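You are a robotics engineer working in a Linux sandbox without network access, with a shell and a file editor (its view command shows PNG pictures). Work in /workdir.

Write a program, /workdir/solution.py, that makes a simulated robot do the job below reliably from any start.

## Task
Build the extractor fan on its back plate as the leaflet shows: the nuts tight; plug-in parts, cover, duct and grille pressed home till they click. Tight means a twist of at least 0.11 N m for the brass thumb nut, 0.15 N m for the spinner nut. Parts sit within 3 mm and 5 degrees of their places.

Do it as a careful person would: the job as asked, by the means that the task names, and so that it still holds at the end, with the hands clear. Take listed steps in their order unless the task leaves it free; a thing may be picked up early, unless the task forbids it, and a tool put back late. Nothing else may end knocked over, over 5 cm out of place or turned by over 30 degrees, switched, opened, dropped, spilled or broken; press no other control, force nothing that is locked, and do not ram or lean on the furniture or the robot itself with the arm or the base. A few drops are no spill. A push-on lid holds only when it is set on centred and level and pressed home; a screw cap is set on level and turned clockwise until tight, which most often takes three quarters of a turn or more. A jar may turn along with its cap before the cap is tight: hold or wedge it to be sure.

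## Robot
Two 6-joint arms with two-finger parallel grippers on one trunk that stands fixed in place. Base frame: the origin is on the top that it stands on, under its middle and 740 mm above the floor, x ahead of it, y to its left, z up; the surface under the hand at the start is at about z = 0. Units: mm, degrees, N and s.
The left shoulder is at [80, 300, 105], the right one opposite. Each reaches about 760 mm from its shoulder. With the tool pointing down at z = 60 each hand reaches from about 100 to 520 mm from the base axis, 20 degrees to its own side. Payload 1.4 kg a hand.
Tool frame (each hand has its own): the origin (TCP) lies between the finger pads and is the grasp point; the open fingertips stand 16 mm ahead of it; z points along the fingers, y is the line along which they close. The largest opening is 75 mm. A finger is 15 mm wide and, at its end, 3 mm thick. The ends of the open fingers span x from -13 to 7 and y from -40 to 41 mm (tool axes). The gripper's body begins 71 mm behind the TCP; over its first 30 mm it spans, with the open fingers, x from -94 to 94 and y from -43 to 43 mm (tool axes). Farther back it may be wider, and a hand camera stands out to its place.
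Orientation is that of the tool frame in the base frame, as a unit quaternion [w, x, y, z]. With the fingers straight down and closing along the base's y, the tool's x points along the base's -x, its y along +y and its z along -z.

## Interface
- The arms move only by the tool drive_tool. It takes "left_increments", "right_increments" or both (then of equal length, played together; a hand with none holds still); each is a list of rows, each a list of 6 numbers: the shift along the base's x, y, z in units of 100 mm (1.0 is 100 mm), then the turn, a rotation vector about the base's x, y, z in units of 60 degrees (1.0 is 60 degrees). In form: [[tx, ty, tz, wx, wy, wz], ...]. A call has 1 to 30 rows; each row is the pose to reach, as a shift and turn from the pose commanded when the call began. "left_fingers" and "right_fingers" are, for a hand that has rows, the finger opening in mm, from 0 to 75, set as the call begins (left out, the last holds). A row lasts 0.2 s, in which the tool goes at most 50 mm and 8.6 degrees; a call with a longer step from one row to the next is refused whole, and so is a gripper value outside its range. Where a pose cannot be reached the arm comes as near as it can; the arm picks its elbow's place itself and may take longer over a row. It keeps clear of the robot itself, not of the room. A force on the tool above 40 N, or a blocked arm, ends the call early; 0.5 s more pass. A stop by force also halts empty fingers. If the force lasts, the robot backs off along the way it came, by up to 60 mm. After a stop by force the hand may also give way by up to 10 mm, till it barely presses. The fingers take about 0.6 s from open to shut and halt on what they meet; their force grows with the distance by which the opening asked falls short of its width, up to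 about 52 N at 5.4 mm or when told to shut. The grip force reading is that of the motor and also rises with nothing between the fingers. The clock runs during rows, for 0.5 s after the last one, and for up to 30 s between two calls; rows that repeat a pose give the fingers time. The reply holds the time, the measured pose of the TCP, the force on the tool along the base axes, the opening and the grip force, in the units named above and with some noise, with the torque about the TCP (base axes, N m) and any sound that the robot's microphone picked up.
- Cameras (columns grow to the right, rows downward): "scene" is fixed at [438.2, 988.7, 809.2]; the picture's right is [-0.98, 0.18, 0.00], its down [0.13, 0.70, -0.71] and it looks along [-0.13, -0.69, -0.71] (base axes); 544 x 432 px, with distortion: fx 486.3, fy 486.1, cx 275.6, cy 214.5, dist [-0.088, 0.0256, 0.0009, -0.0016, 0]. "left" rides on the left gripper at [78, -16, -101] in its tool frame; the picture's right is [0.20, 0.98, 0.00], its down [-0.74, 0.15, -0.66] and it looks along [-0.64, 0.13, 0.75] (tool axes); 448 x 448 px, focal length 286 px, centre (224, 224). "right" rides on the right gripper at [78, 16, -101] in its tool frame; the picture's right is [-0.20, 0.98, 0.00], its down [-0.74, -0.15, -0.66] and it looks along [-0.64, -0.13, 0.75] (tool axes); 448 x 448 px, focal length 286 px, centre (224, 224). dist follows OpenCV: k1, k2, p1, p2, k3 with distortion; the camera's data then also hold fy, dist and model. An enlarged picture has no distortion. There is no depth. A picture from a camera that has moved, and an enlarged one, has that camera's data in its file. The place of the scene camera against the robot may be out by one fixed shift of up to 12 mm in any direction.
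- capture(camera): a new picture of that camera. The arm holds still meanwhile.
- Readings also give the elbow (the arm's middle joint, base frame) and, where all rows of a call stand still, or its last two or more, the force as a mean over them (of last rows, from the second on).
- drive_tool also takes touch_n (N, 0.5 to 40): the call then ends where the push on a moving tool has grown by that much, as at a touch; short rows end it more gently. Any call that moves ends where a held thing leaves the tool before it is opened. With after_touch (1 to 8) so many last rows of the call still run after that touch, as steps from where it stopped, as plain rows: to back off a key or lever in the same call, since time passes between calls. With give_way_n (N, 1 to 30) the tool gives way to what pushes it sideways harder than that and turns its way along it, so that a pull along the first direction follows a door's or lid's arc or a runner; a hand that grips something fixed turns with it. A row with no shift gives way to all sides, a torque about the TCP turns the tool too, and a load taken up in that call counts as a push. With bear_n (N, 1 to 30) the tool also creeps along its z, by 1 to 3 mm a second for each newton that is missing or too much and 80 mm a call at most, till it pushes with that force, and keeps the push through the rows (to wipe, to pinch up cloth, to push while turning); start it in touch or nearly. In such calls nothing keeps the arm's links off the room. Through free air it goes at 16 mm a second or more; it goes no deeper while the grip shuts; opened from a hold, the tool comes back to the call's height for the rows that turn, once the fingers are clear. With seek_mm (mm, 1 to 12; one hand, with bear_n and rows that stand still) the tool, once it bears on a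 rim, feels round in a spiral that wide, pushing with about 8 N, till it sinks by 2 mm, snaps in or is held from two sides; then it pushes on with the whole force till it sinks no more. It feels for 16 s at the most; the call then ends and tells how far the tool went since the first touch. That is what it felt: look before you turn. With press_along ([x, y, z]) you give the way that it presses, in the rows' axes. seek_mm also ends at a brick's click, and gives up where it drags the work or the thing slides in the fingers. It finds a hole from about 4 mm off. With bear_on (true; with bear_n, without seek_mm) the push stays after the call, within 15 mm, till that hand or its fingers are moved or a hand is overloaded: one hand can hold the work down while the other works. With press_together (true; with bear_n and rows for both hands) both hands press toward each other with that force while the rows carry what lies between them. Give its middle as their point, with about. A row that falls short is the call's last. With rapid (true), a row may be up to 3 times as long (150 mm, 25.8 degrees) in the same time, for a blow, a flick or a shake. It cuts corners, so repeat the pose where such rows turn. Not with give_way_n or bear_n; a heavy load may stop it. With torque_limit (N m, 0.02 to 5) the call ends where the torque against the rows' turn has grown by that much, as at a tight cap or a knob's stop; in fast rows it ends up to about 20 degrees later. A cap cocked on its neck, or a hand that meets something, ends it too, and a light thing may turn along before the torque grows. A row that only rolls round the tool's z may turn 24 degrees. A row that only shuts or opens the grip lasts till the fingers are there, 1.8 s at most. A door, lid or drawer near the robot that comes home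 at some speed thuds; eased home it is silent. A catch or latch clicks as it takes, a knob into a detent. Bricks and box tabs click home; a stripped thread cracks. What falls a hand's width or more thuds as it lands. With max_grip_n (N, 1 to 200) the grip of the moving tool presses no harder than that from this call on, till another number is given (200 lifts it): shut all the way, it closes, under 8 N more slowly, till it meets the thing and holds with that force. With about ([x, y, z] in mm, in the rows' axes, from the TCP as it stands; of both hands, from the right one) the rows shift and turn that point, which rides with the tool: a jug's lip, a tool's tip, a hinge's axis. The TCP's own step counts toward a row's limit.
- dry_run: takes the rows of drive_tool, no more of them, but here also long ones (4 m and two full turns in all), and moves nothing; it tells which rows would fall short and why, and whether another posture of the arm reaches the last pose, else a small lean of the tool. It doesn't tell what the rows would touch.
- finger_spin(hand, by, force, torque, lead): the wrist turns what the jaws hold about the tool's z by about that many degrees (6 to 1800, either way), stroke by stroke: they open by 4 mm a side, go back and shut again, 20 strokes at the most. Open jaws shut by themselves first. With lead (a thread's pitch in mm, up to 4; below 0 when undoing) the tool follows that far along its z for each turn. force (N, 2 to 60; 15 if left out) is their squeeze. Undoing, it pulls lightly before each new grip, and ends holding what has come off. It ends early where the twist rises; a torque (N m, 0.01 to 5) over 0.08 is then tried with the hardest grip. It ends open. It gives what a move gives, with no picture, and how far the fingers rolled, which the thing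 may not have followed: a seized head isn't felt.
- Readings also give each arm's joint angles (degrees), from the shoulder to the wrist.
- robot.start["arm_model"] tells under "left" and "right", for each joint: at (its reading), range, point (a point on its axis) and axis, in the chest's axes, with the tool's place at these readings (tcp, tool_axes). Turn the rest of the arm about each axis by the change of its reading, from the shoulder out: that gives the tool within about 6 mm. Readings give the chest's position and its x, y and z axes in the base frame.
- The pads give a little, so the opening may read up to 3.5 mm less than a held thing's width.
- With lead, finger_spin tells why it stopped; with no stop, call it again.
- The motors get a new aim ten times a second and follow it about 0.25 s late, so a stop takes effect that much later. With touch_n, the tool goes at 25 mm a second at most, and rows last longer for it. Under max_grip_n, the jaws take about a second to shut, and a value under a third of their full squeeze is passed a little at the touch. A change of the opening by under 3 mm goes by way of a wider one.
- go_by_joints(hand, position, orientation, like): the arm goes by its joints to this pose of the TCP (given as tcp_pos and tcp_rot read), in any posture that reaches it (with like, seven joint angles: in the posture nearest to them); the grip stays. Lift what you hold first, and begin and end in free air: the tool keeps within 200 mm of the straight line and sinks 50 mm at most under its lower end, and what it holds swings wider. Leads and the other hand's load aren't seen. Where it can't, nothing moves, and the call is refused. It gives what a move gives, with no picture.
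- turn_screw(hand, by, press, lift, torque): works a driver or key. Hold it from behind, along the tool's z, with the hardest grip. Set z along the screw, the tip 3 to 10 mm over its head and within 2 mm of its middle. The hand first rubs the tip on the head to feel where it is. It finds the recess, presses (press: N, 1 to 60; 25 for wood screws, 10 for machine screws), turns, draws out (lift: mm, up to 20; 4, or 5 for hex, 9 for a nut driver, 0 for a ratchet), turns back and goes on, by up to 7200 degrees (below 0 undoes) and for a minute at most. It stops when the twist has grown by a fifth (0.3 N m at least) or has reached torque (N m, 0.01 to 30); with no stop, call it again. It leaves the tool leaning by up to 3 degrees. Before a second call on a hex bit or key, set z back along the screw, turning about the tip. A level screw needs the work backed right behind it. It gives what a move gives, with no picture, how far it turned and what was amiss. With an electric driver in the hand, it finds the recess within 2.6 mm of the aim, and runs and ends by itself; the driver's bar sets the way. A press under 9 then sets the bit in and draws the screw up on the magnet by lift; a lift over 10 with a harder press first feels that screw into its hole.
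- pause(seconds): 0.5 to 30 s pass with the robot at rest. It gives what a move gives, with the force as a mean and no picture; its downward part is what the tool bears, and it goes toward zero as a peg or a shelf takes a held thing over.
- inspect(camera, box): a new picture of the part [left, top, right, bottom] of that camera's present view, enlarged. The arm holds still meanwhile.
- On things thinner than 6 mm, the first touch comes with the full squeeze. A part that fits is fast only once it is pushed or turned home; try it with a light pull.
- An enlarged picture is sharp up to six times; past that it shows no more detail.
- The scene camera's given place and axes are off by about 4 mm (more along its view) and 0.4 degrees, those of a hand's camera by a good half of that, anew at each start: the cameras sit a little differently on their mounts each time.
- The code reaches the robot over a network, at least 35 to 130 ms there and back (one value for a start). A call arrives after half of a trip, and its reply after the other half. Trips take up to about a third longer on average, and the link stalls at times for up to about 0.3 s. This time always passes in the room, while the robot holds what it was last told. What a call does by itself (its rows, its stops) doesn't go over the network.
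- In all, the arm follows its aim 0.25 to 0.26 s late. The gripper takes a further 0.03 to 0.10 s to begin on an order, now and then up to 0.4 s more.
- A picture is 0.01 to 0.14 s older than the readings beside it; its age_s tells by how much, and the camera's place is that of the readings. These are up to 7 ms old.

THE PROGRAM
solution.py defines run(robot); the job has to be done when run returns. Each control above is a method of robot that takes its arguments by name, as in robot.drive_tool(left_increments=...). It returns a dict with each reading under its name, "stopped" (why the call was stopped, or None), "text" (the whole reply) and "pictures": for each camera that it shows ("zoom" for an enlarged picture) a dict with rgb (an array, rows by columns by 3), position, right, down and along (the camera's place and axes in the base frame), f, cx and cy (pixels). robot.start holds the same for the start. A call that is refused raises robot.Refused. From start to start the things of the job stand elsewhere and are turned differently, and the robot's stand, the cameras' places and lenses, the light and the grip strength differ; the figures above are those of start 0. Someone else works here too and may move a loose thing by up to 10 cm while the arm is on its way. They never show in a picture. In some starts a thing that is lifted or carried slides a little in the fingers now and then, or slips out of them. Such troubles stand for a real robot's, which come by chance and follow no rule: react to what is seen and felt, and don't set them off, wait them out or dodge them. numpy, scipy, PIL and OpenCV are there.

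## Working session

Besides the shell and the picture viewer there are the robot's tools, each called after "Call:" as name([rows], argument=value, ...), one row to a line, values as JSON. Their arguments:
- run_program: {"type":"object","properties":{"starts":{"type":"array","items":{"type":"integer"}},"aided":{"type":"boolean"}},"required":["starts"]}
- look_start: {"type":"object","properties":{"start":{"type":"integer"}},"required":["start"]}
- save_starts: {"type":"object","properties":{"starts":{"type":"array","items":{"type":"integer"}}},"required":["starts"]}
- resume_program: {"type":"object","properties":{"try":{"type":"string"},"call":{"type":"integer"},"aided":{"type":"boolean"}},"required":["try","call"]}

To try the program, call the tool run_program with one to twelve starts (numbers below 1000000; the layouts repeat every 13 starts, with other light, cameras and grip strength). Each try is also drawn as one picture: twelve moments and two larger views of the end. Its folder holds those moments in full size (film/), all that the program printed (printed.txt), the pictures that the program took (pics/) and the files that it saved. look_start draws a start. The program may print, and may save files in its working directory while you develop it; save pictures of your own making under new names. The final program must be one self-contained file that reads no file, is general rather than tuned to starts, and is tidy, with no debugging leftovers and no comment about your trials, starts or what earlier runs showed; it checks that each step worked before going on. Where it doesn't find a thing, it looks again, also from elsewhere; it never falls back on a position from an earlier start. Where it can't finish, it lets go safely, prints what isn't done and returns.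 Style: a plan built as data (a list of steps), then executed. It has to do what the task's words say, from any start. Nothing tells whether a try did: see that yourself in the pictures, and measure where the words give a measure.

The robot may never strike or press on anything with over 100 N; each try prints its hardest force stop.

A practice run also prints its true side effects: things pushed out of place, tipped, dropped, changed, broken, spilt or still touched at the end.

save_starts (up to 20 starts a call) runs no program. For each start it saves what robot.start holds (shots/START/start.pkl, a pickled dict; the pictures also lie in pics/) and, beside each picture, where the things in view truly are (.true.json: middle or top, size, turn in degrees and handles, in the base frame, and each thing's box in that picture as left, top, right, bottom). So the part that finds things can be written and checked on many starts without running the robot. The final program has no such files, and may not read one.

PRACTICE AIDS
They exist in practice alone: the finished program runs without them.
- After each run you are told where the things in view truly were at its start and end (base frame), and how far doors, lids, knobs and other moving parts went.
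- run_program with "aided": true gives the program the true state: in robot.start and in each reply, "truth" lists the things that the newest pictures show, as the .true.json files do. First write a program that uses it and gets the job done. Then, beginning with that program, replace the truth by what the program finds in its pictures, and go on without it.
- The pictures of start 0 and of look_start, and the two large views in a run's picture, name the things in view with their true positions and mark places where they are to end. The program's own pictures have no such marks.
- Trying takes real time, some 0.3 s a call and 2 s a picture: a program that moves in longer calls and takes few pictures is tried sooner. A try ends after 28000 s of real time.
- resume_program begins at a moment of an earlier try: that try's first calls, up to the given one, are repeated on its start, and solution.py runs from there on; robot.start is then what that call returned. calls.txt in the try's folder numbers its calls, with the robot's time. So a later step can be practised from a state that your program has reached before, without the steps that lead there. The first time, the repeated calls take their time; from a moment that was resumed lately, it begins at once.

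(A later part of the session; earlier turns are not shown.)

```bash
cd /workdir; cat src/d_vision.py src/e_arm.py
```

```text
# ---------------------------------------------------------------------------------------------- vision

# Hues as the logs of red and of blue over green, less those of the table.
HUES = {"table": (0.0, 0.0), "grey": (0.31, 0.13), "red": (1.2, 0.12), "yellow": (0.5, -0.85), "wood": (0.64, -0.3),
        "blue": (-0.15, 0.58)}


class View:
    """A picture without distortion, and the pose of its camera as the robot reads it."""

    def __init__(self, picture):
        self.rgb = np.ascontiguousarray(picture["rgb"])
        self.size = np.array(self.rgb.shape[1::-1])
        self.f, self.centre = picture["f"], np.array([picture["cx"], picture["cy"]]) - 0.5
        axes = np.array([picture["right"], picture["down"], picture["along"]], float).T
        self.read = pose(picture["position"], Rotation.from_matrix(axes).as_matrix())
        self.smooth = cv2.GaussianBlur(self.rgb.astype(np.float32), (0, 0), 0.7)

    def project(self, points):
        """Pixels of points in the camera's frame."""
        return points[..., :2] / np.maximum(points[..., 2:], 1.0) * self.f + self.centre

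    def rays(self, pixels):
        flat = (np.asarray(pixels, float) - self.centre) / self.f
        return unit(np.concatenate([flat, np.ones_like(flat[..., :1])], -1))

    def holds(self, pixels, margin=0):
        return ((pixels >= margin) & (pixels <= self.size - 1 - margin)).all(-1)

    def sample(self, pixels, image=None):
        at = pixels.astype(np.float32).reshape(len(pixels), -1, 2)
        image = self.smooth if image is None else image
        values = cv2.remap(image, at[..., 0], at[..., 1], cv2.INTER_LINEAR, borderMode=cv2.BORDER_REPLICATE)
        return values.reshape(pixels.shape[:-1] + image.shape[2:])

    @cached_property
    def hues(self):
        """A mask for each hue, and one for black; the green table shows the colour cast and the light."""
        tones = tone(self.smooth)
        chroma = tones[..., ::2] - tones[..., 1:2]
        green = (chroma[..., 0] < -0.18) & (chroma[..., 1] < 0.05) & (chroma[..., 1] > -0.5) & (tones[..., 1] > 3.7)
        table = np.median(chroma[green], 0) if green.mean() > 0.02 else tone(TABLE)[::2] - tone(TABLE)[1]
        nearest = np.argmin([norm(chroma - table - hue) for hue in HUES.values()], 0)
        bare = (nearest == 0).astype(np.float32) + 1e-4
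        light = cv2.blur(tones[..., 1] * bare, (91, 91)) / cv2.blur(bare, (91, 91))
        black = (tones[..., 1] < light - 0.5) & (nearest < 2)
        return {"black": black} | {name: (nearest == k) & ~black for k, name in enumerate(HUES)}

    def spot(self, camera, pixels, z):
        """Where the rays through some pixels meet the level z."""
        rays = self.rays(pixels) @ camera[:3, :3].T
        return camera[:3, 3] + rays * ((z - camera[2, 3]) / np.minimum(rays[..., 2], -0.01))[..., None]


def patches(mask, least):
    """The pixels of each connected patch of a mask that has at least so many."""
    count, labels, stats, _ = cv2.connectedComponentsWithStats(mask.astype(np.uint8))
    return [np.argwhere(labels == k)[:, ::-1] for k in range(1, count) if stats[k, cv2.CC_STAT_AREA] >= least]


def vivid(difference, shine):
    """A difference of tones without the share of its brightness that shadows and shine may change."""
    return difference - shine * difference.mean(-1, keepdims=True)


@dataclass
class Edges:
    """Edge points that a view should show: their places, directions across them, and contrasts."""
    view: View
    points: np.ndarray
    across: np.ndarray
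    contrast: np.ndarray
    weight: np.ndarray
    shine: float

    def pixels(self, camera):
        to_camera = inverse(camera)
        at = self.view.project(carry(to_camera, self.points))
        return at, unit(self.view.project(carry(to_camera, self.points + 0.1 * self.across)) - at)


def edge_points(body, eye):
    """Points on the outline and the creases of a body seen from eye, and the ways across them."""
    own_eye = carry(inverse(body.T), eye)
    parts = [(k, s.outline(own_eye)) for k, s in enumerate(body.model.solids) if s.traced]
    owner = np.concatenate([np.full(len(e), k) for k, e in parts])
    point, along, one, other = np.concatenate([e for _, e in parts]).transpose(1, 0, 2)
    bevel = np.array([s.bevel for s in body.model.solids])[owner, None]
    sight = unit(point - own_eye)
    faces = ((one * sight).sum(1) < 0).astype(int) + ((other * sight).sum(1) < 0)
    across = unit(np.cross(along, sight))
    across *= np.where((across * (one + other)).sum(1) < 0, -1, 1)[:, None]
    core = point - bevel * (one + other) / (1 + (one * other).sum(1))[:, None]
    point = core + bevel * np.where((faces == 2)[:, None], unit(one + other), across)
    faces[abs((along * sight).sum(1)) > 0.97] = 0
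    return carry(body.T, point), across @ body.T[:3, :3].T, faces, owner, bevel[:, 0]


def expected_edges(view, camera, body, others):
    """The edges of a body that are in plain sight from the camera's pose."""
    eye = camera[:3, 3]
    point, across, faces, owner, bevel = edge_points(body, eye)
    local = carry(inverse(camera), point)
    shown = (faces > 0) & (local[:, 2] > 20) & view.holds(view.project(local), 4)
    point, across, faces, owner, bevel = (a[shown] for a in (point, across, faces, owner, bevel))
    distance = norm(point - eye)
    aside = np.maximum(1.5 * distance / view.f, 0.3) + 0.45 * bevel
    rays = unit(np.concatenate([point + s * aside[:, None] * across for s in (-1, 1)]) - eye)
    depth, tones, which = (a.reshape(2, len(point), *a.shape[1:]) for a in cast([body] + others, eye, rays))
    contrast = np.nan_to_num(vivid(tones[1] - tones[0], body.model.shine))
    slack = 4 * aside + 1
    plain = ((which[0] == owner) & (depth > distance - slack).all(0) & (norm(contrast) > 0.12)
             & ((faces == 1) | (depth[1] < distance + slack)))
    weight = np.minimum(norm(contrast) / 0.4, 1) * np.where(faces == 2, 1 / (1.5 + 2 * bevel), 1)
    return Edges(view, point[plain], across[plain], unit(contrast[plain]), weight[plain], body.model.shine)


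def edge_strength(change, contrast):
    """How much a change of tone looks like the contrast that is expected."""
    along = (change * contrast).sum(-1)
    return np.maximum(along, 0) * (along / np.maximum(norm(change), 1e-6)) ** 2


def trace(edges, camera, span):
    """Looks across each edge point, span pixels each way. Gives the pixels found and their clearness."""
    at, normal = edges.pixels(camera)
    steps = np.arange(-int(span) - 3, int(span) + 4)
    line = at[:, None] + steps[:, None] * normal[:, None]
    sideways = normal[:, None, ::-1] * (1.2, -1.2)
    colours = sum(edges.view.sample(line + k * sideways) for k in (-1, 0, 1)) / 3
    tones = tone(colours)
    strength = edge_strength(vivid(tones[:, 2:] - tones[:, :-2], edges.shine), edges.contrast[:, None])
    peak = (strength[:, 1:-1] >= strength[:, :-2]) & (strength[:, 1:-1] >= strength[:, 2:])
    merit = peak * np.sqrt(strength[:, 1:-1]) * np.exp(-0.7 * (steps[2:-2] / span) ** 2)
    best, row = merit[:, 1:-1].argmax(1) + 2, np.arange(len(at))
    slope = colours[:, 2:] - colours[:, :-2]
    rise = np.maximum((slope * unit(slope[row, best])[:, None]).sum(-1), 0) ** 2
    around = np.arange(-2, 3)
    rise = rise[row[:, None], best[:, None] + around]
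    offset = steps[1:-1][best] + rise @ around / np.maximum(rise.sum(1), 1e-12)
    clear = np.clip((strength[row, best] - 0.02) / 0.06, 0, 1) * (merit[row, best - 1] > 0)
    return at + offset[:, None] * normal, normal, clear


def best_shift(edges, camera, span):
    """The shift of the picture, up to span pixels, at which the edges match best, and how well."""
    at, normal = edges.pixels(camera)
    pick = np.linspace(0, len(at) - 1, min(len(at), 160)).astype(int)
    step = max(1.0, span / 16)
    grid = np.arange(-span, span + 0.1, step)
    shifts = np.stack(np.meshgrid(grid, grid), -1).reshape(-1, 2)
    tones = tone(cv2.GaussianBlur(edges.view.smooth, (0, 0), 0.5 * step))
    spots, reach = at[pick, None] + shifts, (step + 0.5) * normal[pick, None]
    change = vivid(edges.view.sample(spots + reach, tones) - edges.view.sample(spots - reach, tones), edges.shine)
    strength = np.minimum(edge_strength(change, edges.contrast[pick, None]), 0.2) / 0.2
    merit = edges.weight[pick] @ strength / edges.weight[pick].sum() * (1 - 0.1 * (norm(shifts) / span) ** 2)
    return shifts[merit.argmax()], merit.max()


def slid_across(view, camera, body, others, point, span):
    """The move of a body across the line of sight to a point, by up to span mm, at which its edges match best."""
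    edges, distance = expected_edges(view, camera, body, others), norm(point - camera[:3, 3])
    if len(edges.points) < 12:
        return np.eye(4)
    pixel = view.project(carry(inverse(camera), point)) + best_shift(edges, camera, span * view.f / distance)[0]
    return pose(carry(camera, view.rays(pixel) * distance) - point)


@dataclass
class Fit:
    move: np.ndarray
    match: float
    count: int
    spread: np.ndarray


def fit(views, camera, body, others, frame, prior, spans):
    """Finds the move of a body that lays its edges on those in the views.

    The move is sought as a twist of `frame` whose parts have the standard deviations `prior`; spans are the
    widths of the search (mm), round by round.
    """
    state, prior = np.zeros(6), np.asarray(prior, float)
    result = Fit(np.eye(4), 0.0, 0, prior)
    for span in spans:
        move = frame @ twist(state) @ inverse(frame)
        found = []
        for view in views:
            edges = expected_edges(view, camera, body.moved(move), others)
            if len(edges.points):
                scale = view.f / np.median(norm(edges.points - camera[:3, 3]))
                reach = np.clip(span * scale, 2.5, 40)
                own = carry(inverse(move @ frame), edges.points)
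                found.append((view, own, *trace(edges, camera, reach), edges.weight, reach, max(0.5, 0.12 * scale)))
        count = sum(len(f[1]) for f in found)
        if count < 12:
            return result
        weight, clear = (np.concatenate([f[k] for f in found]) for k in (5, 4))
        reach, noise = (np.concatenate([np.full(len(f[1]), f[k]) for f in found]) for k in (6, 7))

        def misses(s):
            T = inverse(camera) @ frame @ twist(s)
            return np.concatenate([((view.project(carry(T, own)) - seen) * normal).sum(1)
                                   for view, own, seen, normal, *_ in found])

        for shrink in (1.0, 0.6, 0.35, 0.25):
            miss = misses(state)
            J = np.stack([(misses(state + 0.01 * d) - miss) / 0.01 for d in np.eye(6)], 1)
            width = np.maximum(reach * shrink, 1.5 * noise)
            trust = weight * clear / (1 + (miss / width) ** 2) ** 2 / (4 * noise ** 2)
            H = J.T @ (J * trust[:, None]) + np.diag(prior ** -2)
            state = state - np.linalg.solve(H, J.T @ (trust * miss) + state / prior ** 2)
        match = weight @ (clear * (abs(misses(state)) < 2.5 * noise)) / weight.sum()
        result = Fit(frame @ twist(state) @ inverse(frame), match, count, np.sqrt(np.diag(np.linalg.inv(H))))
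    return result


# ---------------------------------------------------------------------------------------------- arms

LIMITS = np.array([[-148, 173], [-88, 118], [20, 175], [-88, 88], [2, 178], [-118, 118]], float)
UPPER_ARM, FOREARM, FOREARM_ANGLE, WRIST_DROP = 264.0, np.hypot(245, 60), np.degrees(np.arctan2(245, 60)), 74.0
WRIST_TO_TCP = np.array([44.0, 0.0, 166.26])
PARKED = np.array([-10.0, -12, 105, 80, 90, 0])
WIDE_F, WIDE_SIZE = 286.0, 448
MOUNTS = {"left": twist([78.18, -16.14, -99.42, -34.37, -27.98, 74.69]),
          "right": twist([78.18, 16.12, -99.92, -29.53, -36.18, 96.82])}

# Friction leaves each joint this far short of its aim. A pulse, a one-row jerk of the aim, moves it by
# PULSE_GAIN times what the pulse has beyond PULSE_START (backward, forward).
FRICTION = np.array([0.45, 1.1, 0.75, 0.7, 0.65, 0.5])
STIFFNESS = np.array([80, 80, 80, 10, 10, 10]) * 1000 * np.radians(1)  # N mm for a degree of lag
PULSE_START = np.array([[0.65, 0.65], [2.2, 2.0], [1.55, 1.07], [1.1, 1.1], [1.0, 1.0], [0.9, 0.9]])
PULSE_GAIN = np.array([0.3, 0.55, 0.55, 0.36, 0.38, 0.38])

# What readings leave out: the joints' offsets, the sag of joints 2 to 5 under weight, the shift and lean of the
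# arm's foot, and a twist of the camera's mount.
FLAW_MEAN = np.r_[0, 0, 0, 0, 0, 0, 0.45, 1.0, 2.4, 4.5, 0, 0, 0, 0, -0.7, 0, 0, 0, 0, 0, 0]
FLAW_SPREAD = np.r_[0.4, 0.5, 0.7, 3, 1, 2, 0.15, 0.4, 1.2, 2, 15, 5, 3, 0.8, 0.8, 2, 2, 2, 0.15, 0.15, 0.15]


def upright(degrees):
    """The direction in the arm's plane, as (outward, upward), that leans by so much from the vertical."""
    a = np.radians(degrees)
    return np.array([np.sin(a), np.cos(a)])


def room_of(q):
    """How far each joint is from its limits; a nearly straight elbow has little reach to give."""
    return np.minimum((q - LIMITS[:, 0]) / (1, 1, 5, 1, 1, 1), LIMITS[:, 1] - q)


def legal(q):
    return np.clip(q, LIMITS[:, 0] + 0.3, LIMITS[:, 1] - 0.3)


class Chain:
    """The geometry of one arm with its flaws: where the hand truly is at given readings of the joints."""

    def __init__(self, name, flaws=0 * FLAW_MEAN):
        self.name, self.flaws = name, flaws
        self.side = 1 if name == "left" else -1
        self.foot = twist(np.r_[flaws[10:15], 0] + (60, 300 * self.side, 0, 0, 0, 0))
        self.base = self.foot[:3, 3]
        self.mount = MOUNTS[name] @ twist(flaws[15:])

    def bones(self, q):
        """Shoulder, elbow, wrist joint and wrist middle in the arm's plane, and the hand's turn against that plane."""
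        pitch = q[1] + q[2] + q[3] - 180
        points = np.cumsum([(20, 105), UPPER_ARM * upright(q[1]), FOREARM * upright(q[1] + q[2] - 90 + FOREARM_ANGLE),
                            -WRIST_DROP * upright(pitch)], 0)
        return points, turn(Y * pitch) @ turn(X * self.side * (q[4] - 90)) @ turn(Z * self.side * q[5]) @ DOWN

    def slack(self, q):
        """By how much the joints truly stand beyond their readings."""
        points, R = self.bones(q)
        shoulder, elbow, joint, middle = points[:, 0]
        hand = middle + 60 * R[0, 2]
        loads = [0, elbow + 1.3 * joint + 0.9 * hand - 3.2 * shoulder, 1.3 * joint + 0.9 * hand - 2.2 * elbow,
                 0.9 * hand + 0.4 * middle - 1.3 * joint, -54 * self.side * R[1, 2], 0]
        return self.flaws[:6] + np.r_[0, self.flaws[6:10], 0] * loads / 1000

    def skeleton(self, q):
        """The true points of the joints, and the true pose of the tool."""
        q = q + self.slack(q)
        points, R = self.bones(q)
        swing = self.foot[:3, :3] @ turn(-Z * self.side * q[0])
        points = self.base + points @ swing[:, ::2].T
        return points, pose(points[-1] + swing @ R @ WRIST_TO_TCP, swing @ R)

    def tool(self, q):
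        return self.skeleton(q)[1]

    def camera(self, q):
        return self.tool(q) @ self.mount

    def jacobian(self, q, point=np.zeros(3)):
        """The shift and turn of a point of the tool for one degree of each joint."""
        here = self.tool(q) @ pose(point)
        return np.stack([gap(here, self.tool(q + 0.01 * d) @ pose(point)) * 100 for d in np.eye(6)], 1)

    def solve(self, T, margin=2.0):
        """The joint readings that bring the tool to T, or None if they would come within margin of a limit."""
        T = inverse(self.foot) @ T
        middle = T[:3, 3] - T[:3, :3] @ WRIST_TO_TCP
        azimuth = np.degrees(np.arctan2(middle[1], middle[0]))
        M = turn(-Z * azimuth) @ T[:3, :3] @ DOWN
        pitch, lean, roll = np.degrees([np.arctan2(M[0, 2], M[2, 2]), -np.arcsin(np.clip(M[1, 2], -1, 1)),
                                        np.arctan2(M[1, 0], M[1, 1])])
        span = np.array([norm(middle[:2]) - 20, middle[2] - 105]) + WRIST_DROP * upright(pitch)
        length = norm(span)
        if not 40 < length < UPPER_ARM + FOREARM:
            return None
        direction = np.degrees(np.arctan2(*span))
        upper, fore = (np.degrees(np.arccos((length ** 2 + a * a - b * b) / (2 * a * length)))
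                       for a, b in ((UPPER_ARM, FOREARM), (FOREARM, UPPER_ARM)))
        q2, q3 = direction - upper, upper + fore + 90 - FOREARM_ANGLE
        true = np.array([-self.side * azimuth, q2, q3, pitch + 180 - q2 - q3, 90 + self.side * lean, self.side * roll])
        q = true - self.slack(true - self.slack(true - self.flaws[:6]))
        return q if room_of(q).min() > margin else None


class Arm:
    """Moves one arm by joint angles, and makes up for the friction in its joints."""

    def __init__(self, robot, name):
        self.robot, self.name = robot, name
        self.ideal, self.chain = Chain(name), Chain(name, FLAW_MEAN)
        self.pulse_start = PULSE_START.copy()
        self.held = self.hold = None
        self.sounds = []
        self.note(robot.start)
        self.home = self.aim = self.sent = self.q
        self.aim_known = False

    def note(self, reply):
        """Takes in the readings; the finer reading of the tool's place sharpens those of the joints."""
        self.reply = reply
        q = np.delete(reply[f"{self.name}_joint angles"], 2)
        J = self.ideal.jacobian(q)[:3]
        miss = np.array(reply[f"{self.name}_tcp_pos"]) - self.ideal.tool(q)[:3, 3]
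        self.q = q + J.T @ np.linalg.solve(J @ J.T + 4 * np.eye(3), miss)
        self.opening = reply[f"{self.name}_grip_width"]
        for line in reply["text"].splitlines():
            if line.startswith("heard"):
                self.sounds += re.findall("snap|click|pop", line)
        return reply

    @property
    def latched(self):
        """Whether a catch has been heard to take, and none to let go since."""
        return self.sounds[-1:] in (["snap"], ["click"])

    @property
    def tool(self):
        return self.chain.tool(self.q)

    @property
    def camera(self):
        return self.chain.camera(self.q)

    def picture(self, box=None):
        if box is None:
            return View(self.robot.capture(camera=self.name)["pictures"][self.name])
        return View(self.robot.inspect(camera=self.name, box=box)["pictures"]["zoom"])

    def sag(self, q):
        """How far the weight of the held part bends the joints."""
        return self.strain(self.held.kind.weight * Z, self.held.body().middle, q) if self.held else 0

    def drive(self, aims, fingers=None, **options):
        """Plays joint aims as rows, with more rows where a step is too long. Gives the reason of an early stop, or None."""
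        corners, orders = [self.sent] + [legal(q + self.sag(q)) for q in aims], []
        for a, b in zip(corners, corners[1:]):
            step = gap(self.ideal.tool(a), self.ideal.tool(b)) / (3 if options.get("rapid") else 1)
            orders += list(np.linspace(a, b, int(max(norm(step[:3]) / 48, norm(step[3:]) / 8.3)) + 2)[1:])
        if fingers is not None:
            options[f"{self.name}_fingers"] = float(np.clip(fingers, 0, 75))
        for first in range(0, len(orders), 30):
            origin = self.ideal.tool(self.sent)
            rows = [gap(origin, self.ideal.tool(q)) / np.repeat([100, 60], 3) for q in orders[first:first + 30]]
            reply = self.note(self.robot.drive_tool(**{f"{self.name}_increments": np.round(rows, 6).tolist()}, **options))
            if reply["stopped"]:
                self.lose_aim()
                return reply["stopped"]
            self.sent = orders[first + len(rows) - 1]
            self.aim = self.sent - self.sag(self.sent)
            if "out of reach" in reply["text"]:
                self.lose_aim()
                self.anchor()
        return None

    def lose_aim(self):
        self.aim, self.sent, self.aim_known = self.q, self.q, False

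    def anchor(self):
        """Makes the aim known again after a call that changed it by itself."""
        if not self.aim_known:
            q = legal(self.q)
            T = self.ideal.tool(q)
            with suppress(self.robot.Refused):
                self.note(self.robot.go_by_joints(
                    hand=self.name, position=T[:3, 3].tolist(), like=np.insert(q, 2, 0).tolist(),
                    orientation=np.roll(Rotation.from_matrix(T[:3, :3]).as_quat(), 1).tolist()))
                self.aim, self.sent, self.aim_known = q, q, True

    def rows_along(self, path, speed, spin=5.0):
        """Aims that follow a path of joint angles, easing in and out, by at most speed mm and spin degrees a row."""
        path = np.array(path)
        poses = [self.ideal.tool(q) for q in path]
        steps = np.array([gap(A, B) for A, B in zip(poses, poses[1:])])
        effort = np.maximum(norm(steps[:, :3]) / speed, norm(steps[:, 3:]) / min(spin, speed / 3))
        effort = np.r_[0, np.cumsum(np.maximum(effort, abs(np.diff(path, axis=0)).max(1) / (spin + 2)) + 1e-9)]
        count = int(effort[-1] + 3.2)
        ramp = np.minimum(np.arange(count) + 0.7, count - np.arange(count) - 0.5).clip(0, 2.5)
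        times = np.r_[0, np.cumsum(ramp)] / ramp.sum() * effort[-1]
        aims = np.stack([np.interp(times, effort, joint) for joint in path.T], 1)
        lead = FRICTION * np.clip(np.diff(aims, axis=0) / 0.02, -1, 1)
        return list(aims[1:] + lead)

    def follow(self, path, speed=36.0, **options):
        rows = self.rows_along([self.q, *path], speed)
        return self.drive(rows + [rows[-1]] * 2 + [path[-1]], **options)

    def pulse(self, step):
        """Moves the joints by a small step, and learns how hard a pulse each one needs."""
        before, joints, way = self.q, np.arange(6), (step > 0).astype(int)
        size = self.pulse_start[joints, way] + np.minimum(abs(step) / PULSE_GAIN, 2.2)
        self.drive([before + np.sign(step) * size, before + np.clip(step, -0.8, 0.8)])
        short = (np.minimum(abs(step), 2.2 * PULSE_GAIN) - np.sign(step) * (self.q - before)) * (step != 0)
        self.pulse_start[joints, way] += 0.4 * np.clip(short / PULSE_GAIN, -0.6, 0.6)
        self.pulse_start = np.clip(self.pulse_start, 0.5 * PULSE_START, 1.5 * PULSE_START)

    def line(self, goal):
        """Joint angles along the straight way of the tool to a goal, or None if a part of it is out of reach."""
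        start = self.tool
        step = gap(start, goal)
        shares = np.linspace(0, 1, int(max(norm(step[:3]) / 6, norm(step[3:]) / 4)) + 2)[1:]
        path = [self.chain.solve(between(start, goal, share), -1.0) for share in shares]
        return None if any(q is None for q in path) else path

    def trim(self, goal, point, within, lean=0.6, turn_within=0.3, above=0.0):
        """Brings a point of the tool to where it is at the goal pose, by pulses.

        The shoulder joint, which moves the tool up and down, is left short so that the point stays about `above`
        mm higher. The wrist does the fine work. Gives the angle of the shoulder at which the goal is reached.
        """
        J = self.chain.jacobian(self.q, point)
        weights = np.array([20, 20, 20, 1, 1, 0.5 / turn_within])
        errors = []
        for _ in range(14):
            error = gap(self.tool @ pose(point), goal @ pose(point))
            errors.append(norm(error[:3] + above * Z))
            for joints in ([1, 3, 4, 5], [0, 1, 3, 4, 5], [1, 2, 3, 4, 5], [0, 1, 2, 3, 4, 5]):
                step = np.zeros(6)
                step[joints] = np.linalg.lstsq(J[:, joints] * weights[:, None], error * weights, rcond=None)[0]
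                if norm((error - J @ step)[3:5]) < lean and room_of(self.q + step).min() > 0.8:
                    break
            shoulder = self.q[1] + step[1]
            step[1] += above / J[2, 1]
            sideways = norm(J[:2].T) * abs(step)
            needed = (sideways > 0.6 * within) | (abs(step) > [9, 9, 9, 9, 9, turn_within])
            needed[1] = abs(step[1] * J[2, 1]) > max(1.0, 0.45 * above)
            if not needed[[1, 5]].any() and norm(J[:2] @ (step * (np.arange(6) != 1))) < within or not needed.any():
                break
            if len(errors) > 4 and min(errors[-4:]) > max(2.5, 0.8 * errors[-5]):
                break
            self.pulse(step * needed)
        return shoulder

    def lower(self, shoulder):
        """Goes the last few mm by the shoulder joint alone, while friction holds the others where they are."""
        only = np.eye(6)[1]
        step = shoulder - self.q[1]
        if abs(step) > 1.0:
            lead = 0.55 * np.sign(step) * FRICTION[1]
            self.drive([self.q + only * (share * step + lead) for share in (0.4, 0.7, 0.9, 1, 1)] + [self.q + only * step])
        else:
            self.pulse(only * step)

    def strain(self, force, point, q=None):
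        """How far beyond the joints their aims must lie for a point of the tool to push with a force."""
        return np.degrees(self.chain.jacobian(self.q if q is None else q, point)[:3].T @ force) / STIFFNESS

    def push(self, goal, force, point, rows=8):
        """Goes for some joint angles while the push of a point of the tool grows to a force."""
        strain = self.strain(force, point)
        step = goal - self.q + strain + FRICTION * np.clip((goal - self.q + strain) / 0.3, -1, 1)
        shares = np.r_[np.linspace(0, 1, rows + 1)[1:], 1, 1]
        return self.drive([self.aim + share * (self.q + step - self.aim) for share in shares])

    def relax(self):
        """Takes the strain out of the joints."""
        self.drive([self.aim + share * (self.q - self.aim) for share in (0.3, 0.6, 0.85, 1)])

    def rest(self, seconds):
        self.note(self.robot.pause(seconds=seconds))

    def grip(self, opening, rows=3, **options):
        return self.drive([self.aim] * rows, fingers=opening, **options)
```

```bash
cd /workdir; cat src/f_gauge.py src/g_room.py src/h_grips.py src/i_bench.py
```

```text
# ---------------------------------------------------------------------------------------------- calibration

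@dataclass
class Sighting:
    """A camera's pose in the plate's frame, as fitted to a picture taken at the joint readings q."""
    arm: Arm
    q: np.ndarray
    camera: np.ndarray
    spread: np.ndarray
    match: float


def hand_body(camera, mount, opening):
    return Body(hand_model(round(opening)), camera @ inverse(mount), unsure=True)


def plate_guesses(view, camera):
    """Poses of the plate that pairs of red and yellow patches suggest."""
    def middles(hue):
        outlines = [view.spot(camera, p, SOCKET_TOP - 2)[:, :2] for p in patches(view.hues[hue], 15)]
        return [np.array(cv2.minAreaRect(o.astype(np.float32))[0]) for o in outlines]

    guesses = []
    for red in middles("red"):
        for yellow in middles("yellow"):
            if 30 < norm(yellow - red) < 52:
                yaw = np.degrees(np.arctan2(*(yellow - red)[::-1])) - 90
                guesses.append(standing(*red, yaw) @ standing(-SOCKET_X, 0))
    return guesses


def acquire_plate(view, camera, mount, opening, expected=None):
    """The camera's pose in the plate's frame, found from a rough pose. Gives None if the plate is not seen."""
    plate, tries = Body(PLATE, np.eye(4)), []
    for guess in plate_guesses(view, camera) + ([] if expected is None else [expected]):
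        for yaw in (0, -4, 4, -8, 8):
            rough = standing(SOCKET_X, 0, yaw) @ standing(-SOCKET_X, 0) @ inverse(guess) @ camera
            edges = expected_edges(view, rough, plate, [hand_body(rough, mount, opening)])
            if len(edges.points) > 150:
                shift, merit = best_shift(edges, rough, 12)
                tries.append((merit, rough @ pose(R=turn(np.degrees([shift[1], -shift[0], 0]) / view.f))))
    for _, rough in sorted(tries, key=lambda t: -t[0])[:3]:
        result = fit([view], rough, plate, [hand_body(rough, mount, opening)], np.eye(4), [20, 20, 20, 4, 4, 4],
                     [10, 7, 5, 3, 2, 1])
        if result.match > 0.7 and result.count > 150:
            return inverse(result.move) @ rough, result
    return None


class Gauge:
    """Finds the flaws of both arms, and the pose of the plate, from all sightings of the plate."""

    NOISE = np.array([0.4, 0.4, 0.25, 0.05, 0.05, 0.07])

    def __init__(self, arms):
        self.arms, self.sightings, self.plate = arms, [], None

    def misses(self, state):
        to_plate = inverse(standing(*state[:3]))
        chains = {arm: Chain(arm.name, flaws) for arm, flaws in zip(self.arms, state[3:].reshape(len(self.arms), -1))}
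        misses = [(chain.flaws - FLAW_MEAN) / FLAW_SPREAD for chain in chains.values()]
        misses += [(chain.tool(arm.home)[:3, 3] - arm.ideal.tool(arm.home)[:3, 3]) / 3 for arm, chain in chains.items()]
        misses += [twist_of(to_plate @ chains[s.arm].camera(s.q) @ inverse(s.camera)) / np.hypot(s.spread, self.NOISE)
                   for s in self.sightings]
        return np.concatenate(misses)

    def solve(self):
        if self.plate is None:
            first = self.sightings[0]
            self.plate = first.arm.chain.camera(first.q) @ inverse(first.camera)
        state = np.concatenate([self.plate[:2, 3], [yaw_of(self.plate)]] + [arm.chain.flaws for arm in self.arms])
        state = adjust(self.misses, state, 3)
        self.plate = standing(*state[:3])
        for arm, flaws in zip(self.arms, state[3:].reshape(len(self.arms), -1)):
            arm.chain = Chain(arm.name, flaws)


# ---------------------------------------------------------------------------------------------- free space

TRAVEL_HEIGHT, TRAVEL_MARGIN = 105.0, 25.0
ARM_GUARD = 20.0  # The robot will not bring its arms nearer to each other than this.


def arm_balls(chain, q):
    """Balls (x, y, z, radius) that cover the arm behind the hand: the camera and wrist first, the upper arm last."""
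    (shoulder, elbow, joint, middle), T = chain.skeleton(q)
    aside = -16 * chain.side
    hand = carry(T, [(84, aside, -108), (50, aside, -118), (18, aside, -122), (-44, 0, -120)])
    links = [a + (b - a) * share for a, b in ((joint, elbow), (elbow, shoulder)) for share in (0, 0.2, 0.4, 0.6, 0.8)]
    return np.c_[np.vstack([hand, middle, links]), [22, 16, 16, 48, 42, 42, 36, 36, 36, 42, 50, 42, 38, 38, 42]]


def distance_to(bodies, points, radii=0.0, limit=40.0):
    """The least distance, up to limit, between some balls and some bodies."""
    radii = np.broadcast_to(radii, len(points))
    low, high = points.min(0) - radii.max(), points.max(0) + radii.max()
    for body in bodies:
        model, middle = body.model, body.middle
        if norm(middle - np.clip(middle, low, high)) < model.reach + limit:
            own = (points - body.T[:3, 3]) @ body.T[:3, :3]
            to_box = norm(own - np.clip(own, model.low, model.high))
            near = to_box - radii < limit
            if near.any():
                apart = model.distance(own[near])
                limit = min(limit, (np.where(to_box[near] > 0, np.maximum(apart, to_box[near]), apart) - radii[near]).min())
    return limit


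@dataclass
class Space:
    """What one arm must keep clear of, with its fingers at some opening and a load (a body in the tool's frame)."""
    arm: Arm
    bodies: list
    other_arm: np.ndarray
    opening: float
    load: Body = None

    def points(self, T):
        cloud = hand_model(round(self.opening)).cloud
        return carry(T, cloud if self.load is None else np.vstack([cloud, carry(self.load.T, self.load.model.cloud)]))

    def measure(self, q):
        """The clearance from all things, the height of the hand's or the load's lowest point, and the tool's place."""
        T, balls = self.arm.chain.tool(q), arm_balls(self.arm.chain, q)
        points = self.points(T)
        behind_fingers = np.flatnonzero(hand_model(round(self.opening)).cloud[:, 2] < -40)
        clear = min(distance_to(self.bodies, points), distance_to(self.bodies, balls[:10, :3], balls[:10, 3]),
                    (balls[:10, 2] - balls[:10, 3]).min() - 4, points[behind_fingers, 2].min() - 4)
        coarse = np.c_[points[::12], np.full(len(points[::12]), 8.0)]
        for one, other in ((np.vstack([coarse, balls]), self.other_arm), (np.vstack([coarse, balls[:4]]), balls[11:])):
            clear = min(clear, (norm(one[:, None, :3] - other[:, :3]) - one[:, 3:] - other[:, 3]).min())
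        return clear, points[:, 2].min(), T[:3, 3]

    def free(self, q, margin=TRAVEL_MARGIN, height=TRAVEL_MARGIN):
        if q is None:
            return False
        clear, low, _ = self.measure(q)
        return clear >= margin and low >= height

    def raised(self, q, height, reach=np.inf):
        """Joint angles that lift everything held to the height, drawn in to reach, with as little tilt as will do."""
        T = self.arm.chain.tool(q)
        out = (T[:3, 3] - T[:3, :3] @ WRIST_TO_TCP - self.arm.chain.base) * (1, 1, 0)
        T = shifted(T, -unit(out) * max(0, norm(out) - reach))
        for tilt in range(0, 61, 6):
            tilted = pose(T[:3, 3], turn(np.cross(unit(out), Z) * tilt) @ T[:3, :3])
            lifted = self.arm.chain.solve(shifted(tilted, Z * max(0, height - self.points(tilted)[:, 2].min())))
            if lifted is not None:
                return lifted
        return q

    def detours(self, start, goal):
        """Corners through which a path may run, the plainest first."""
        def drawn_back(q):
            further = self.arm.chain.solve(self.arm.chain.tool(q) @ pose(-45 * Z))
            return [q] if further is None else [q, further]

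        yield []
        for height, reach in ((120, np.inf), (160, np.inf), (130, 330), (220, np.inf), (190, 270), (300, 330)):
            for leave, come in product(drawn_back(start), drawn_back(goal)):
                first, last = self.raised(leave, height, reach), self.raised(come, height, reach)
                for middle in ([], [np.r_[first[:4], last[4:]]], [np.r_[last[:4], first[4:]]]):
                    yield [leave, first, *middle, last, come]
                yield [leave, self.raised(leave, 120), first, last, self.raised(come, 120), come]

    def route(self, start, goal):
        """A path of joint angles that runs high and clear of everything, with less margin if need be; or None."""
        ends, known = [self.measure(q) for q in (start, goal)], {}

        def leeway(q):
            """The share of the wanted clearance that a posture has; less is wanted near the two ends."""
            key = q.round(2).tobytes()
            if key not in known:
                clear, low, at = self.measure(q)
                wanted = min(TRAVEL_MARGIN, *(c - 3 + 0.12 * norm(at - p) for c, _, p in ends))
                high = min(TRAVEL_HEIGHT, *(h - 12 + 0.6 * norm((at - p)[:2]) for _, h, p in ends))
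                known[key] = (low >= high) * (1.0 if clear >= wanted else clear / max(wanted, 3))
            return known[key]

        for share in (1.0, 0.7, 0.45):
            for via in self.detours(start, goal):
                corners = [start, *via, goal]
                path = [q for a, b in zip(corners, corners[1:]) if a is not b
                        for q in np.linspace(a, b, int(abs(b - a).max() / 3) + 2)[1:]]
                if all(leeway(q) >= share for q in path[::4] + path):
                    return path or [goal]
        return None


# ---------------------------------------------------------------------------------------------- grips

@dataclass
class Hold:
    """A place to grip a part: where the fingertips' middle goes, the way they close (an azimuth) and the width.

    Fingers that come askew by some degrees turn the part by so much as they shut. A curved wall settles in the
    middle of the pads, which lies some mm `aside` of their tips.
    """
    at: tuple
    azimuth: float
    width: float
    cost: float = 0.0
    skew: float = 0.0
    aside: float = 0.0


def all_round(height, width):
    return [Hold((0, 0, height), azimuth, width) for azimuth in range(0, 360, 12)]


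def across_box(height, along_x, along_y):
    return [Hold((0, 0, height), azimuth, along_y if azimuth % 180 else along_x) for azimuth in range(0, 360, 90)]


@dataclass(eq=False)
class Kind:
    """A kind of part, with its weight in N. It looks the same after a turn by `period` degrees (0: any turn)."""
    name: str
    count: int
    weight: float
    period: float
    hues: tuple
    holds: list

    @property
    def model(self):
        return MODELS[self.name]

    @cached_property
    def bulk(self):
        """The side of a square that is about as large as the part looks."""
        grid = np.mgrid[-120:120:1.0, -120:120:1.0].reshape(2, -1).T
        eye = 3000 * unit(np.array([1.0, 0.5, 1.6]))
        rays = unit(grid @ np.linalg.svd(eye[None])[2][1:] - eye)
        return np.sqrt((cast([Body(self.model, np.eye(4))], eye, rays)[2] >= 0).sum())


KINDS = {kind.name: kind for kind in (
    Kind("grommet", 3, 0.0, 0, ("black", "grey"), all_round(2.5, 16)),
    Kind("motor", 1, 1.5, 120, ("black", "grey", "wood"), all_round(18, 42)),
    Kind("thumb nut", 3, 0.2, 0, ("yellow", "wood"), all_round(13, 17)),
    Kind("damp sensor", 1, 0.1, 180, ("black", "grey"), across_box(12, 20, 18)),
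    Kind("timer", 1, 0.1, 180, ("red",), across_box(14, 28, 16)),
    Kind("capacitor", 1, 0.1, 0, ("yellow", "wood"), all_round(15, 18)),
    Kind("cover", 1, 0.5, 180, ("grey",), [Hold((0, y, 33 if skew else 20), azimuth, 44, abs(y) / 3 + abs(skew), skew)
                                           for y, azimuth, skew in product(range(-48, 49, 12), (0, 180), (0, -12, 12, -24, 24))]),
    Kind("impeller", 1, 0.4, 60, ("blue",), all_round(19.5, 38.5)),
    Kind("spinner nut", 1, 0.1, 0, ("grey",), all_round(3, 26)),
    Kind("duct", 1, 1.2, 0, ("grey",), [Hold(61 * heading(azimuth) + 64 * Z, azimuth + flip, 3, aside=-5)
                                        for azimuth in range(0, 360, 12) for flip in (0, 180)]),
    Kind("grille", 1, 0.5, 0, ("grey",), all_round(12.5, 34.5)))}


@dataclass(eq=False)
class Part:
    """A part and its pose: in the base frame when loose, the tool's when held, and the plate's when fitted."""
    kind: Kind
    T: np.ndarray
    merit: float = 0.0

    def body(self, frame=np.eye(4), unsure=False):
        return Body(self.kind.model, frame @ self.T, unsure)


def backed(T, by):
    return T @ pose((0, 0, -by))


@dataclass(eq=False)
class Grip:
    """The tool's pose in a part's frame, and how far back along the fingers its approach begins."""
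    kind: Kind
    T: np.ndarray
    tilt: float
    width: float
    back: float
    cost: float
    askew: np.ndarray

    @property
    def opening(self):
        return round(np.clip(self.width + 16 + abs(yaw_of(self.askew)), 32, 75))

    def on(self, T, back=0.0):
        """The pose of the open hand at a part that stands at T, or so far back along the fingers."""
        return backed(T @ self.askew @ self.T, back)

    @cached_property
    def fits(self):
        """Whether the open hand is clear of the part itself."""
        hand, T = hand_model(self.opening), self.on(np.eye(4))
        return min(self.kind.model.distance(carry(T, hand.cloud)).min(),
                   hand.distance(carry(inverse(T), self.kind.model.cloud)).min()) > 1.2


TILTS = (0, 8, -8, 15, -15, 24, -24, 31, -31, 38, -38, 44, -44, 50, -50, -56, -62)


@lru_cache(None)
def grips_of(kind):
    """The grips of a kind of part, the upright ones first. A grip is tilted about the line along which it closes."""
    grips = []
    for hold in kind.holds:
        for tilt in TILTS:
            R = turn(Z * (hold.azimuth - 90)) @ turn(Y * tilt) @ DOWN
            tcp = np.array(hold.at, float) - R @ (hold.aside, 0, TIP - 4)
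            tcp[2] += hold.at[2] - min((tcp + R @ (x, 0, TIP))[2] for x in (FINGER[0][1], 7))
            back = min(kind.model.high[2] - hold.at[2] + 15, 38) / -R[2, 2]
            askew = pose(hold.at, turn(Z * hold.skew)) @ inverse(pose(hold.at))
            grips.append(Grip(kind, pose(tcp, R), tilt, hold.width, back, abs(tilt) + hold.cost, askew))
    return sorted(grips, key=lambda grip: grip.cost)


# ---------------------------------------------------------------------------------------------- bench

# Where the leaflet, and where any part, may stand as long as it has not been found.
FAR_SIDE = Body(Model([block((365, 1000), (-800, 800), (0, 300), GREY, step=99)]), np.eye(4))
LOW_AIR = Body(Model([block((-300, 1000), (-800, 800), (0, 95), GREY, step=99)]), np.eye(4))
CELLS = np.array([(x, y, 10.0) for x in range(-30, 781, 30) for y in range(-480, 721, 30)])


def around(point, spread):
    """A weight for each cell that falls off with the distance from a point."""
    return np.exp(-0.5 * (norm((CELLS - point)[:, :2]) / spread) ** 2)


class Trouble(Exception):
    """A step did not work out, and may be tried afresh."""


class Stuck(Exception):
    """The job cannot go on."""


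class Bench:
    """What is known of the table and the things on it, and the moves between them."""

    def __init__(self, robot):
        self.robot = robot
        self.arms = self.left, self.right = Arm(robot, "left"), Arm(robot, "right")
        self.gauge = Gauge(self.arms)
        self.plate = self.work = self.leaflet = None
        self.loose, self.fitted = [], []
        self.unknown, self.unseen = [FAR_SIDE, LOW_AIR], np.ones(len(CELLS))

    def fixtures(self):
        bodies = [Body(MAST, np.eye(4), True)] + [Body(ARM_FOOT, pose(arm.ideal.base), True) for arm in self.arms]
        return bodies + ([] if self.leaflet is None else [Body(LEAFLET, self.leaflet, True)])

    def assembly(self, unsure=False):
        if self.plate is None:
            return []
        return [Body(PLATE, self.plate, unsure)] + [part.body(self.plate, unsure) for part in self.fitted]

    def scenery(self, but=(), unsure=False):
        return self.fixtures() + self.assembly(unsure) + [part.body(unsure=unsure) for part in self.loose if part not in but]

    def other(self, arm):
        return self.right if arm is self.left else self.left

    def space(self, arm, opening=None, but=(), loaded=True):
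        other = self.other(arm)
        return Space(arm, self.scenery(but) + self.unknown, arm_balls(other.chain, other.q) + (0, 0, 0, ARM_GUARD),
                     arm.opening if opening is None else opening, arm.held.body() if loaded and arm.held else None)

    def way(self, arm, goal, fingers=0):
        """A clear path to some joint angles, by way of the parked posture if need be; or None."""
        space = self.space(arm, max(arm.opening, fingers))
        path = space.route(arm.q, goal)
        if path is None:
            legs = space.route(arm.q, PARKED), space.route(PARKED, goal)
            path = None if None in legs else legs[0] + legs[1]
        return path

    def check_hold(self, arm):
        """Makes sure that the held part is still between the fingers."""
        if arm.held and arm.opening < 1.2:
            name, arm.held = arm.held.kind.name, None
            self.unseen = np.maximum(self.unseen, 3 * around(arm.tool[:3, 3], 80))
            raise Trouble(f"the {name} has slipped out of the fingers")

    def check_move(self, arm, stopped):
        if stopped:
            arm.rest(1.0)
        self.check_hold(arm)
        if stopped:
            raise Trouble(f"the {arm.name} arm was stopped: {stopped}")

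    def travel(self, arm, goal, fingers=None):
        """Moves an arm through free air to some joint angles."""
        path = None if goal is None else self.way(arm, goal, fingers or 0)
        if path is None:
            raise Trouble(f"the {arm.name} arm has no clear way")
        arm.anchor()
        self.check_move(arm, arm.follow(path, fingers=fingers))

    def slide(self, arm, goal, speed=12.0):
        """Moves the tool straight to a pose."""
        path = arm.line(goal)
        if path is None:
            raise Trouble(f"the {arm.name} arm cannot reach")
        self.check_move(arm, arm.follow(path, speed))

    def back_off(self, arm):
        """Lifts a hand till it is clear of everything."""
        arm.anchor()
        for _ in range(3):
            path = arm.line(shifted(arm.tool, 25 * Z)) or arm.line(backed(arm.tool, 25))
            if path and not self.space(arm).free(arm.q, 8, 10):
                self.check_move(arm, arm.follow(path, 8.0))

    def close_view(self, arm, points, least=75):
        """An enlarged picture of some points."""
        pixels = WIDE_F * (lambda p: p[:, :2] / np.maximum(p[:, 2:], 1))(carry(inverse(arm.camera), points)) + WIDE_SIZE / 2
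        side = np.clip(np.ptp(pixels, axis=0).max() + 24, least, WIDE_SIZE)
        corner = np.clip((pixels.min(0) + pixels.max(0) - side) / 2, 0, WIDE_SIZE - side)
        return arm.picture([int(v) for v in (*corner, *(corner.astype(int) + int(side)))])

    def hand(self, arm):
        return Body(hand_model(round(arm.opening)), arm.tool, unsure=True)

    def park(self, arm):
        if abs(PARKED - arm.q).max() > 5:
            self.travel(arm, PARKED)
```

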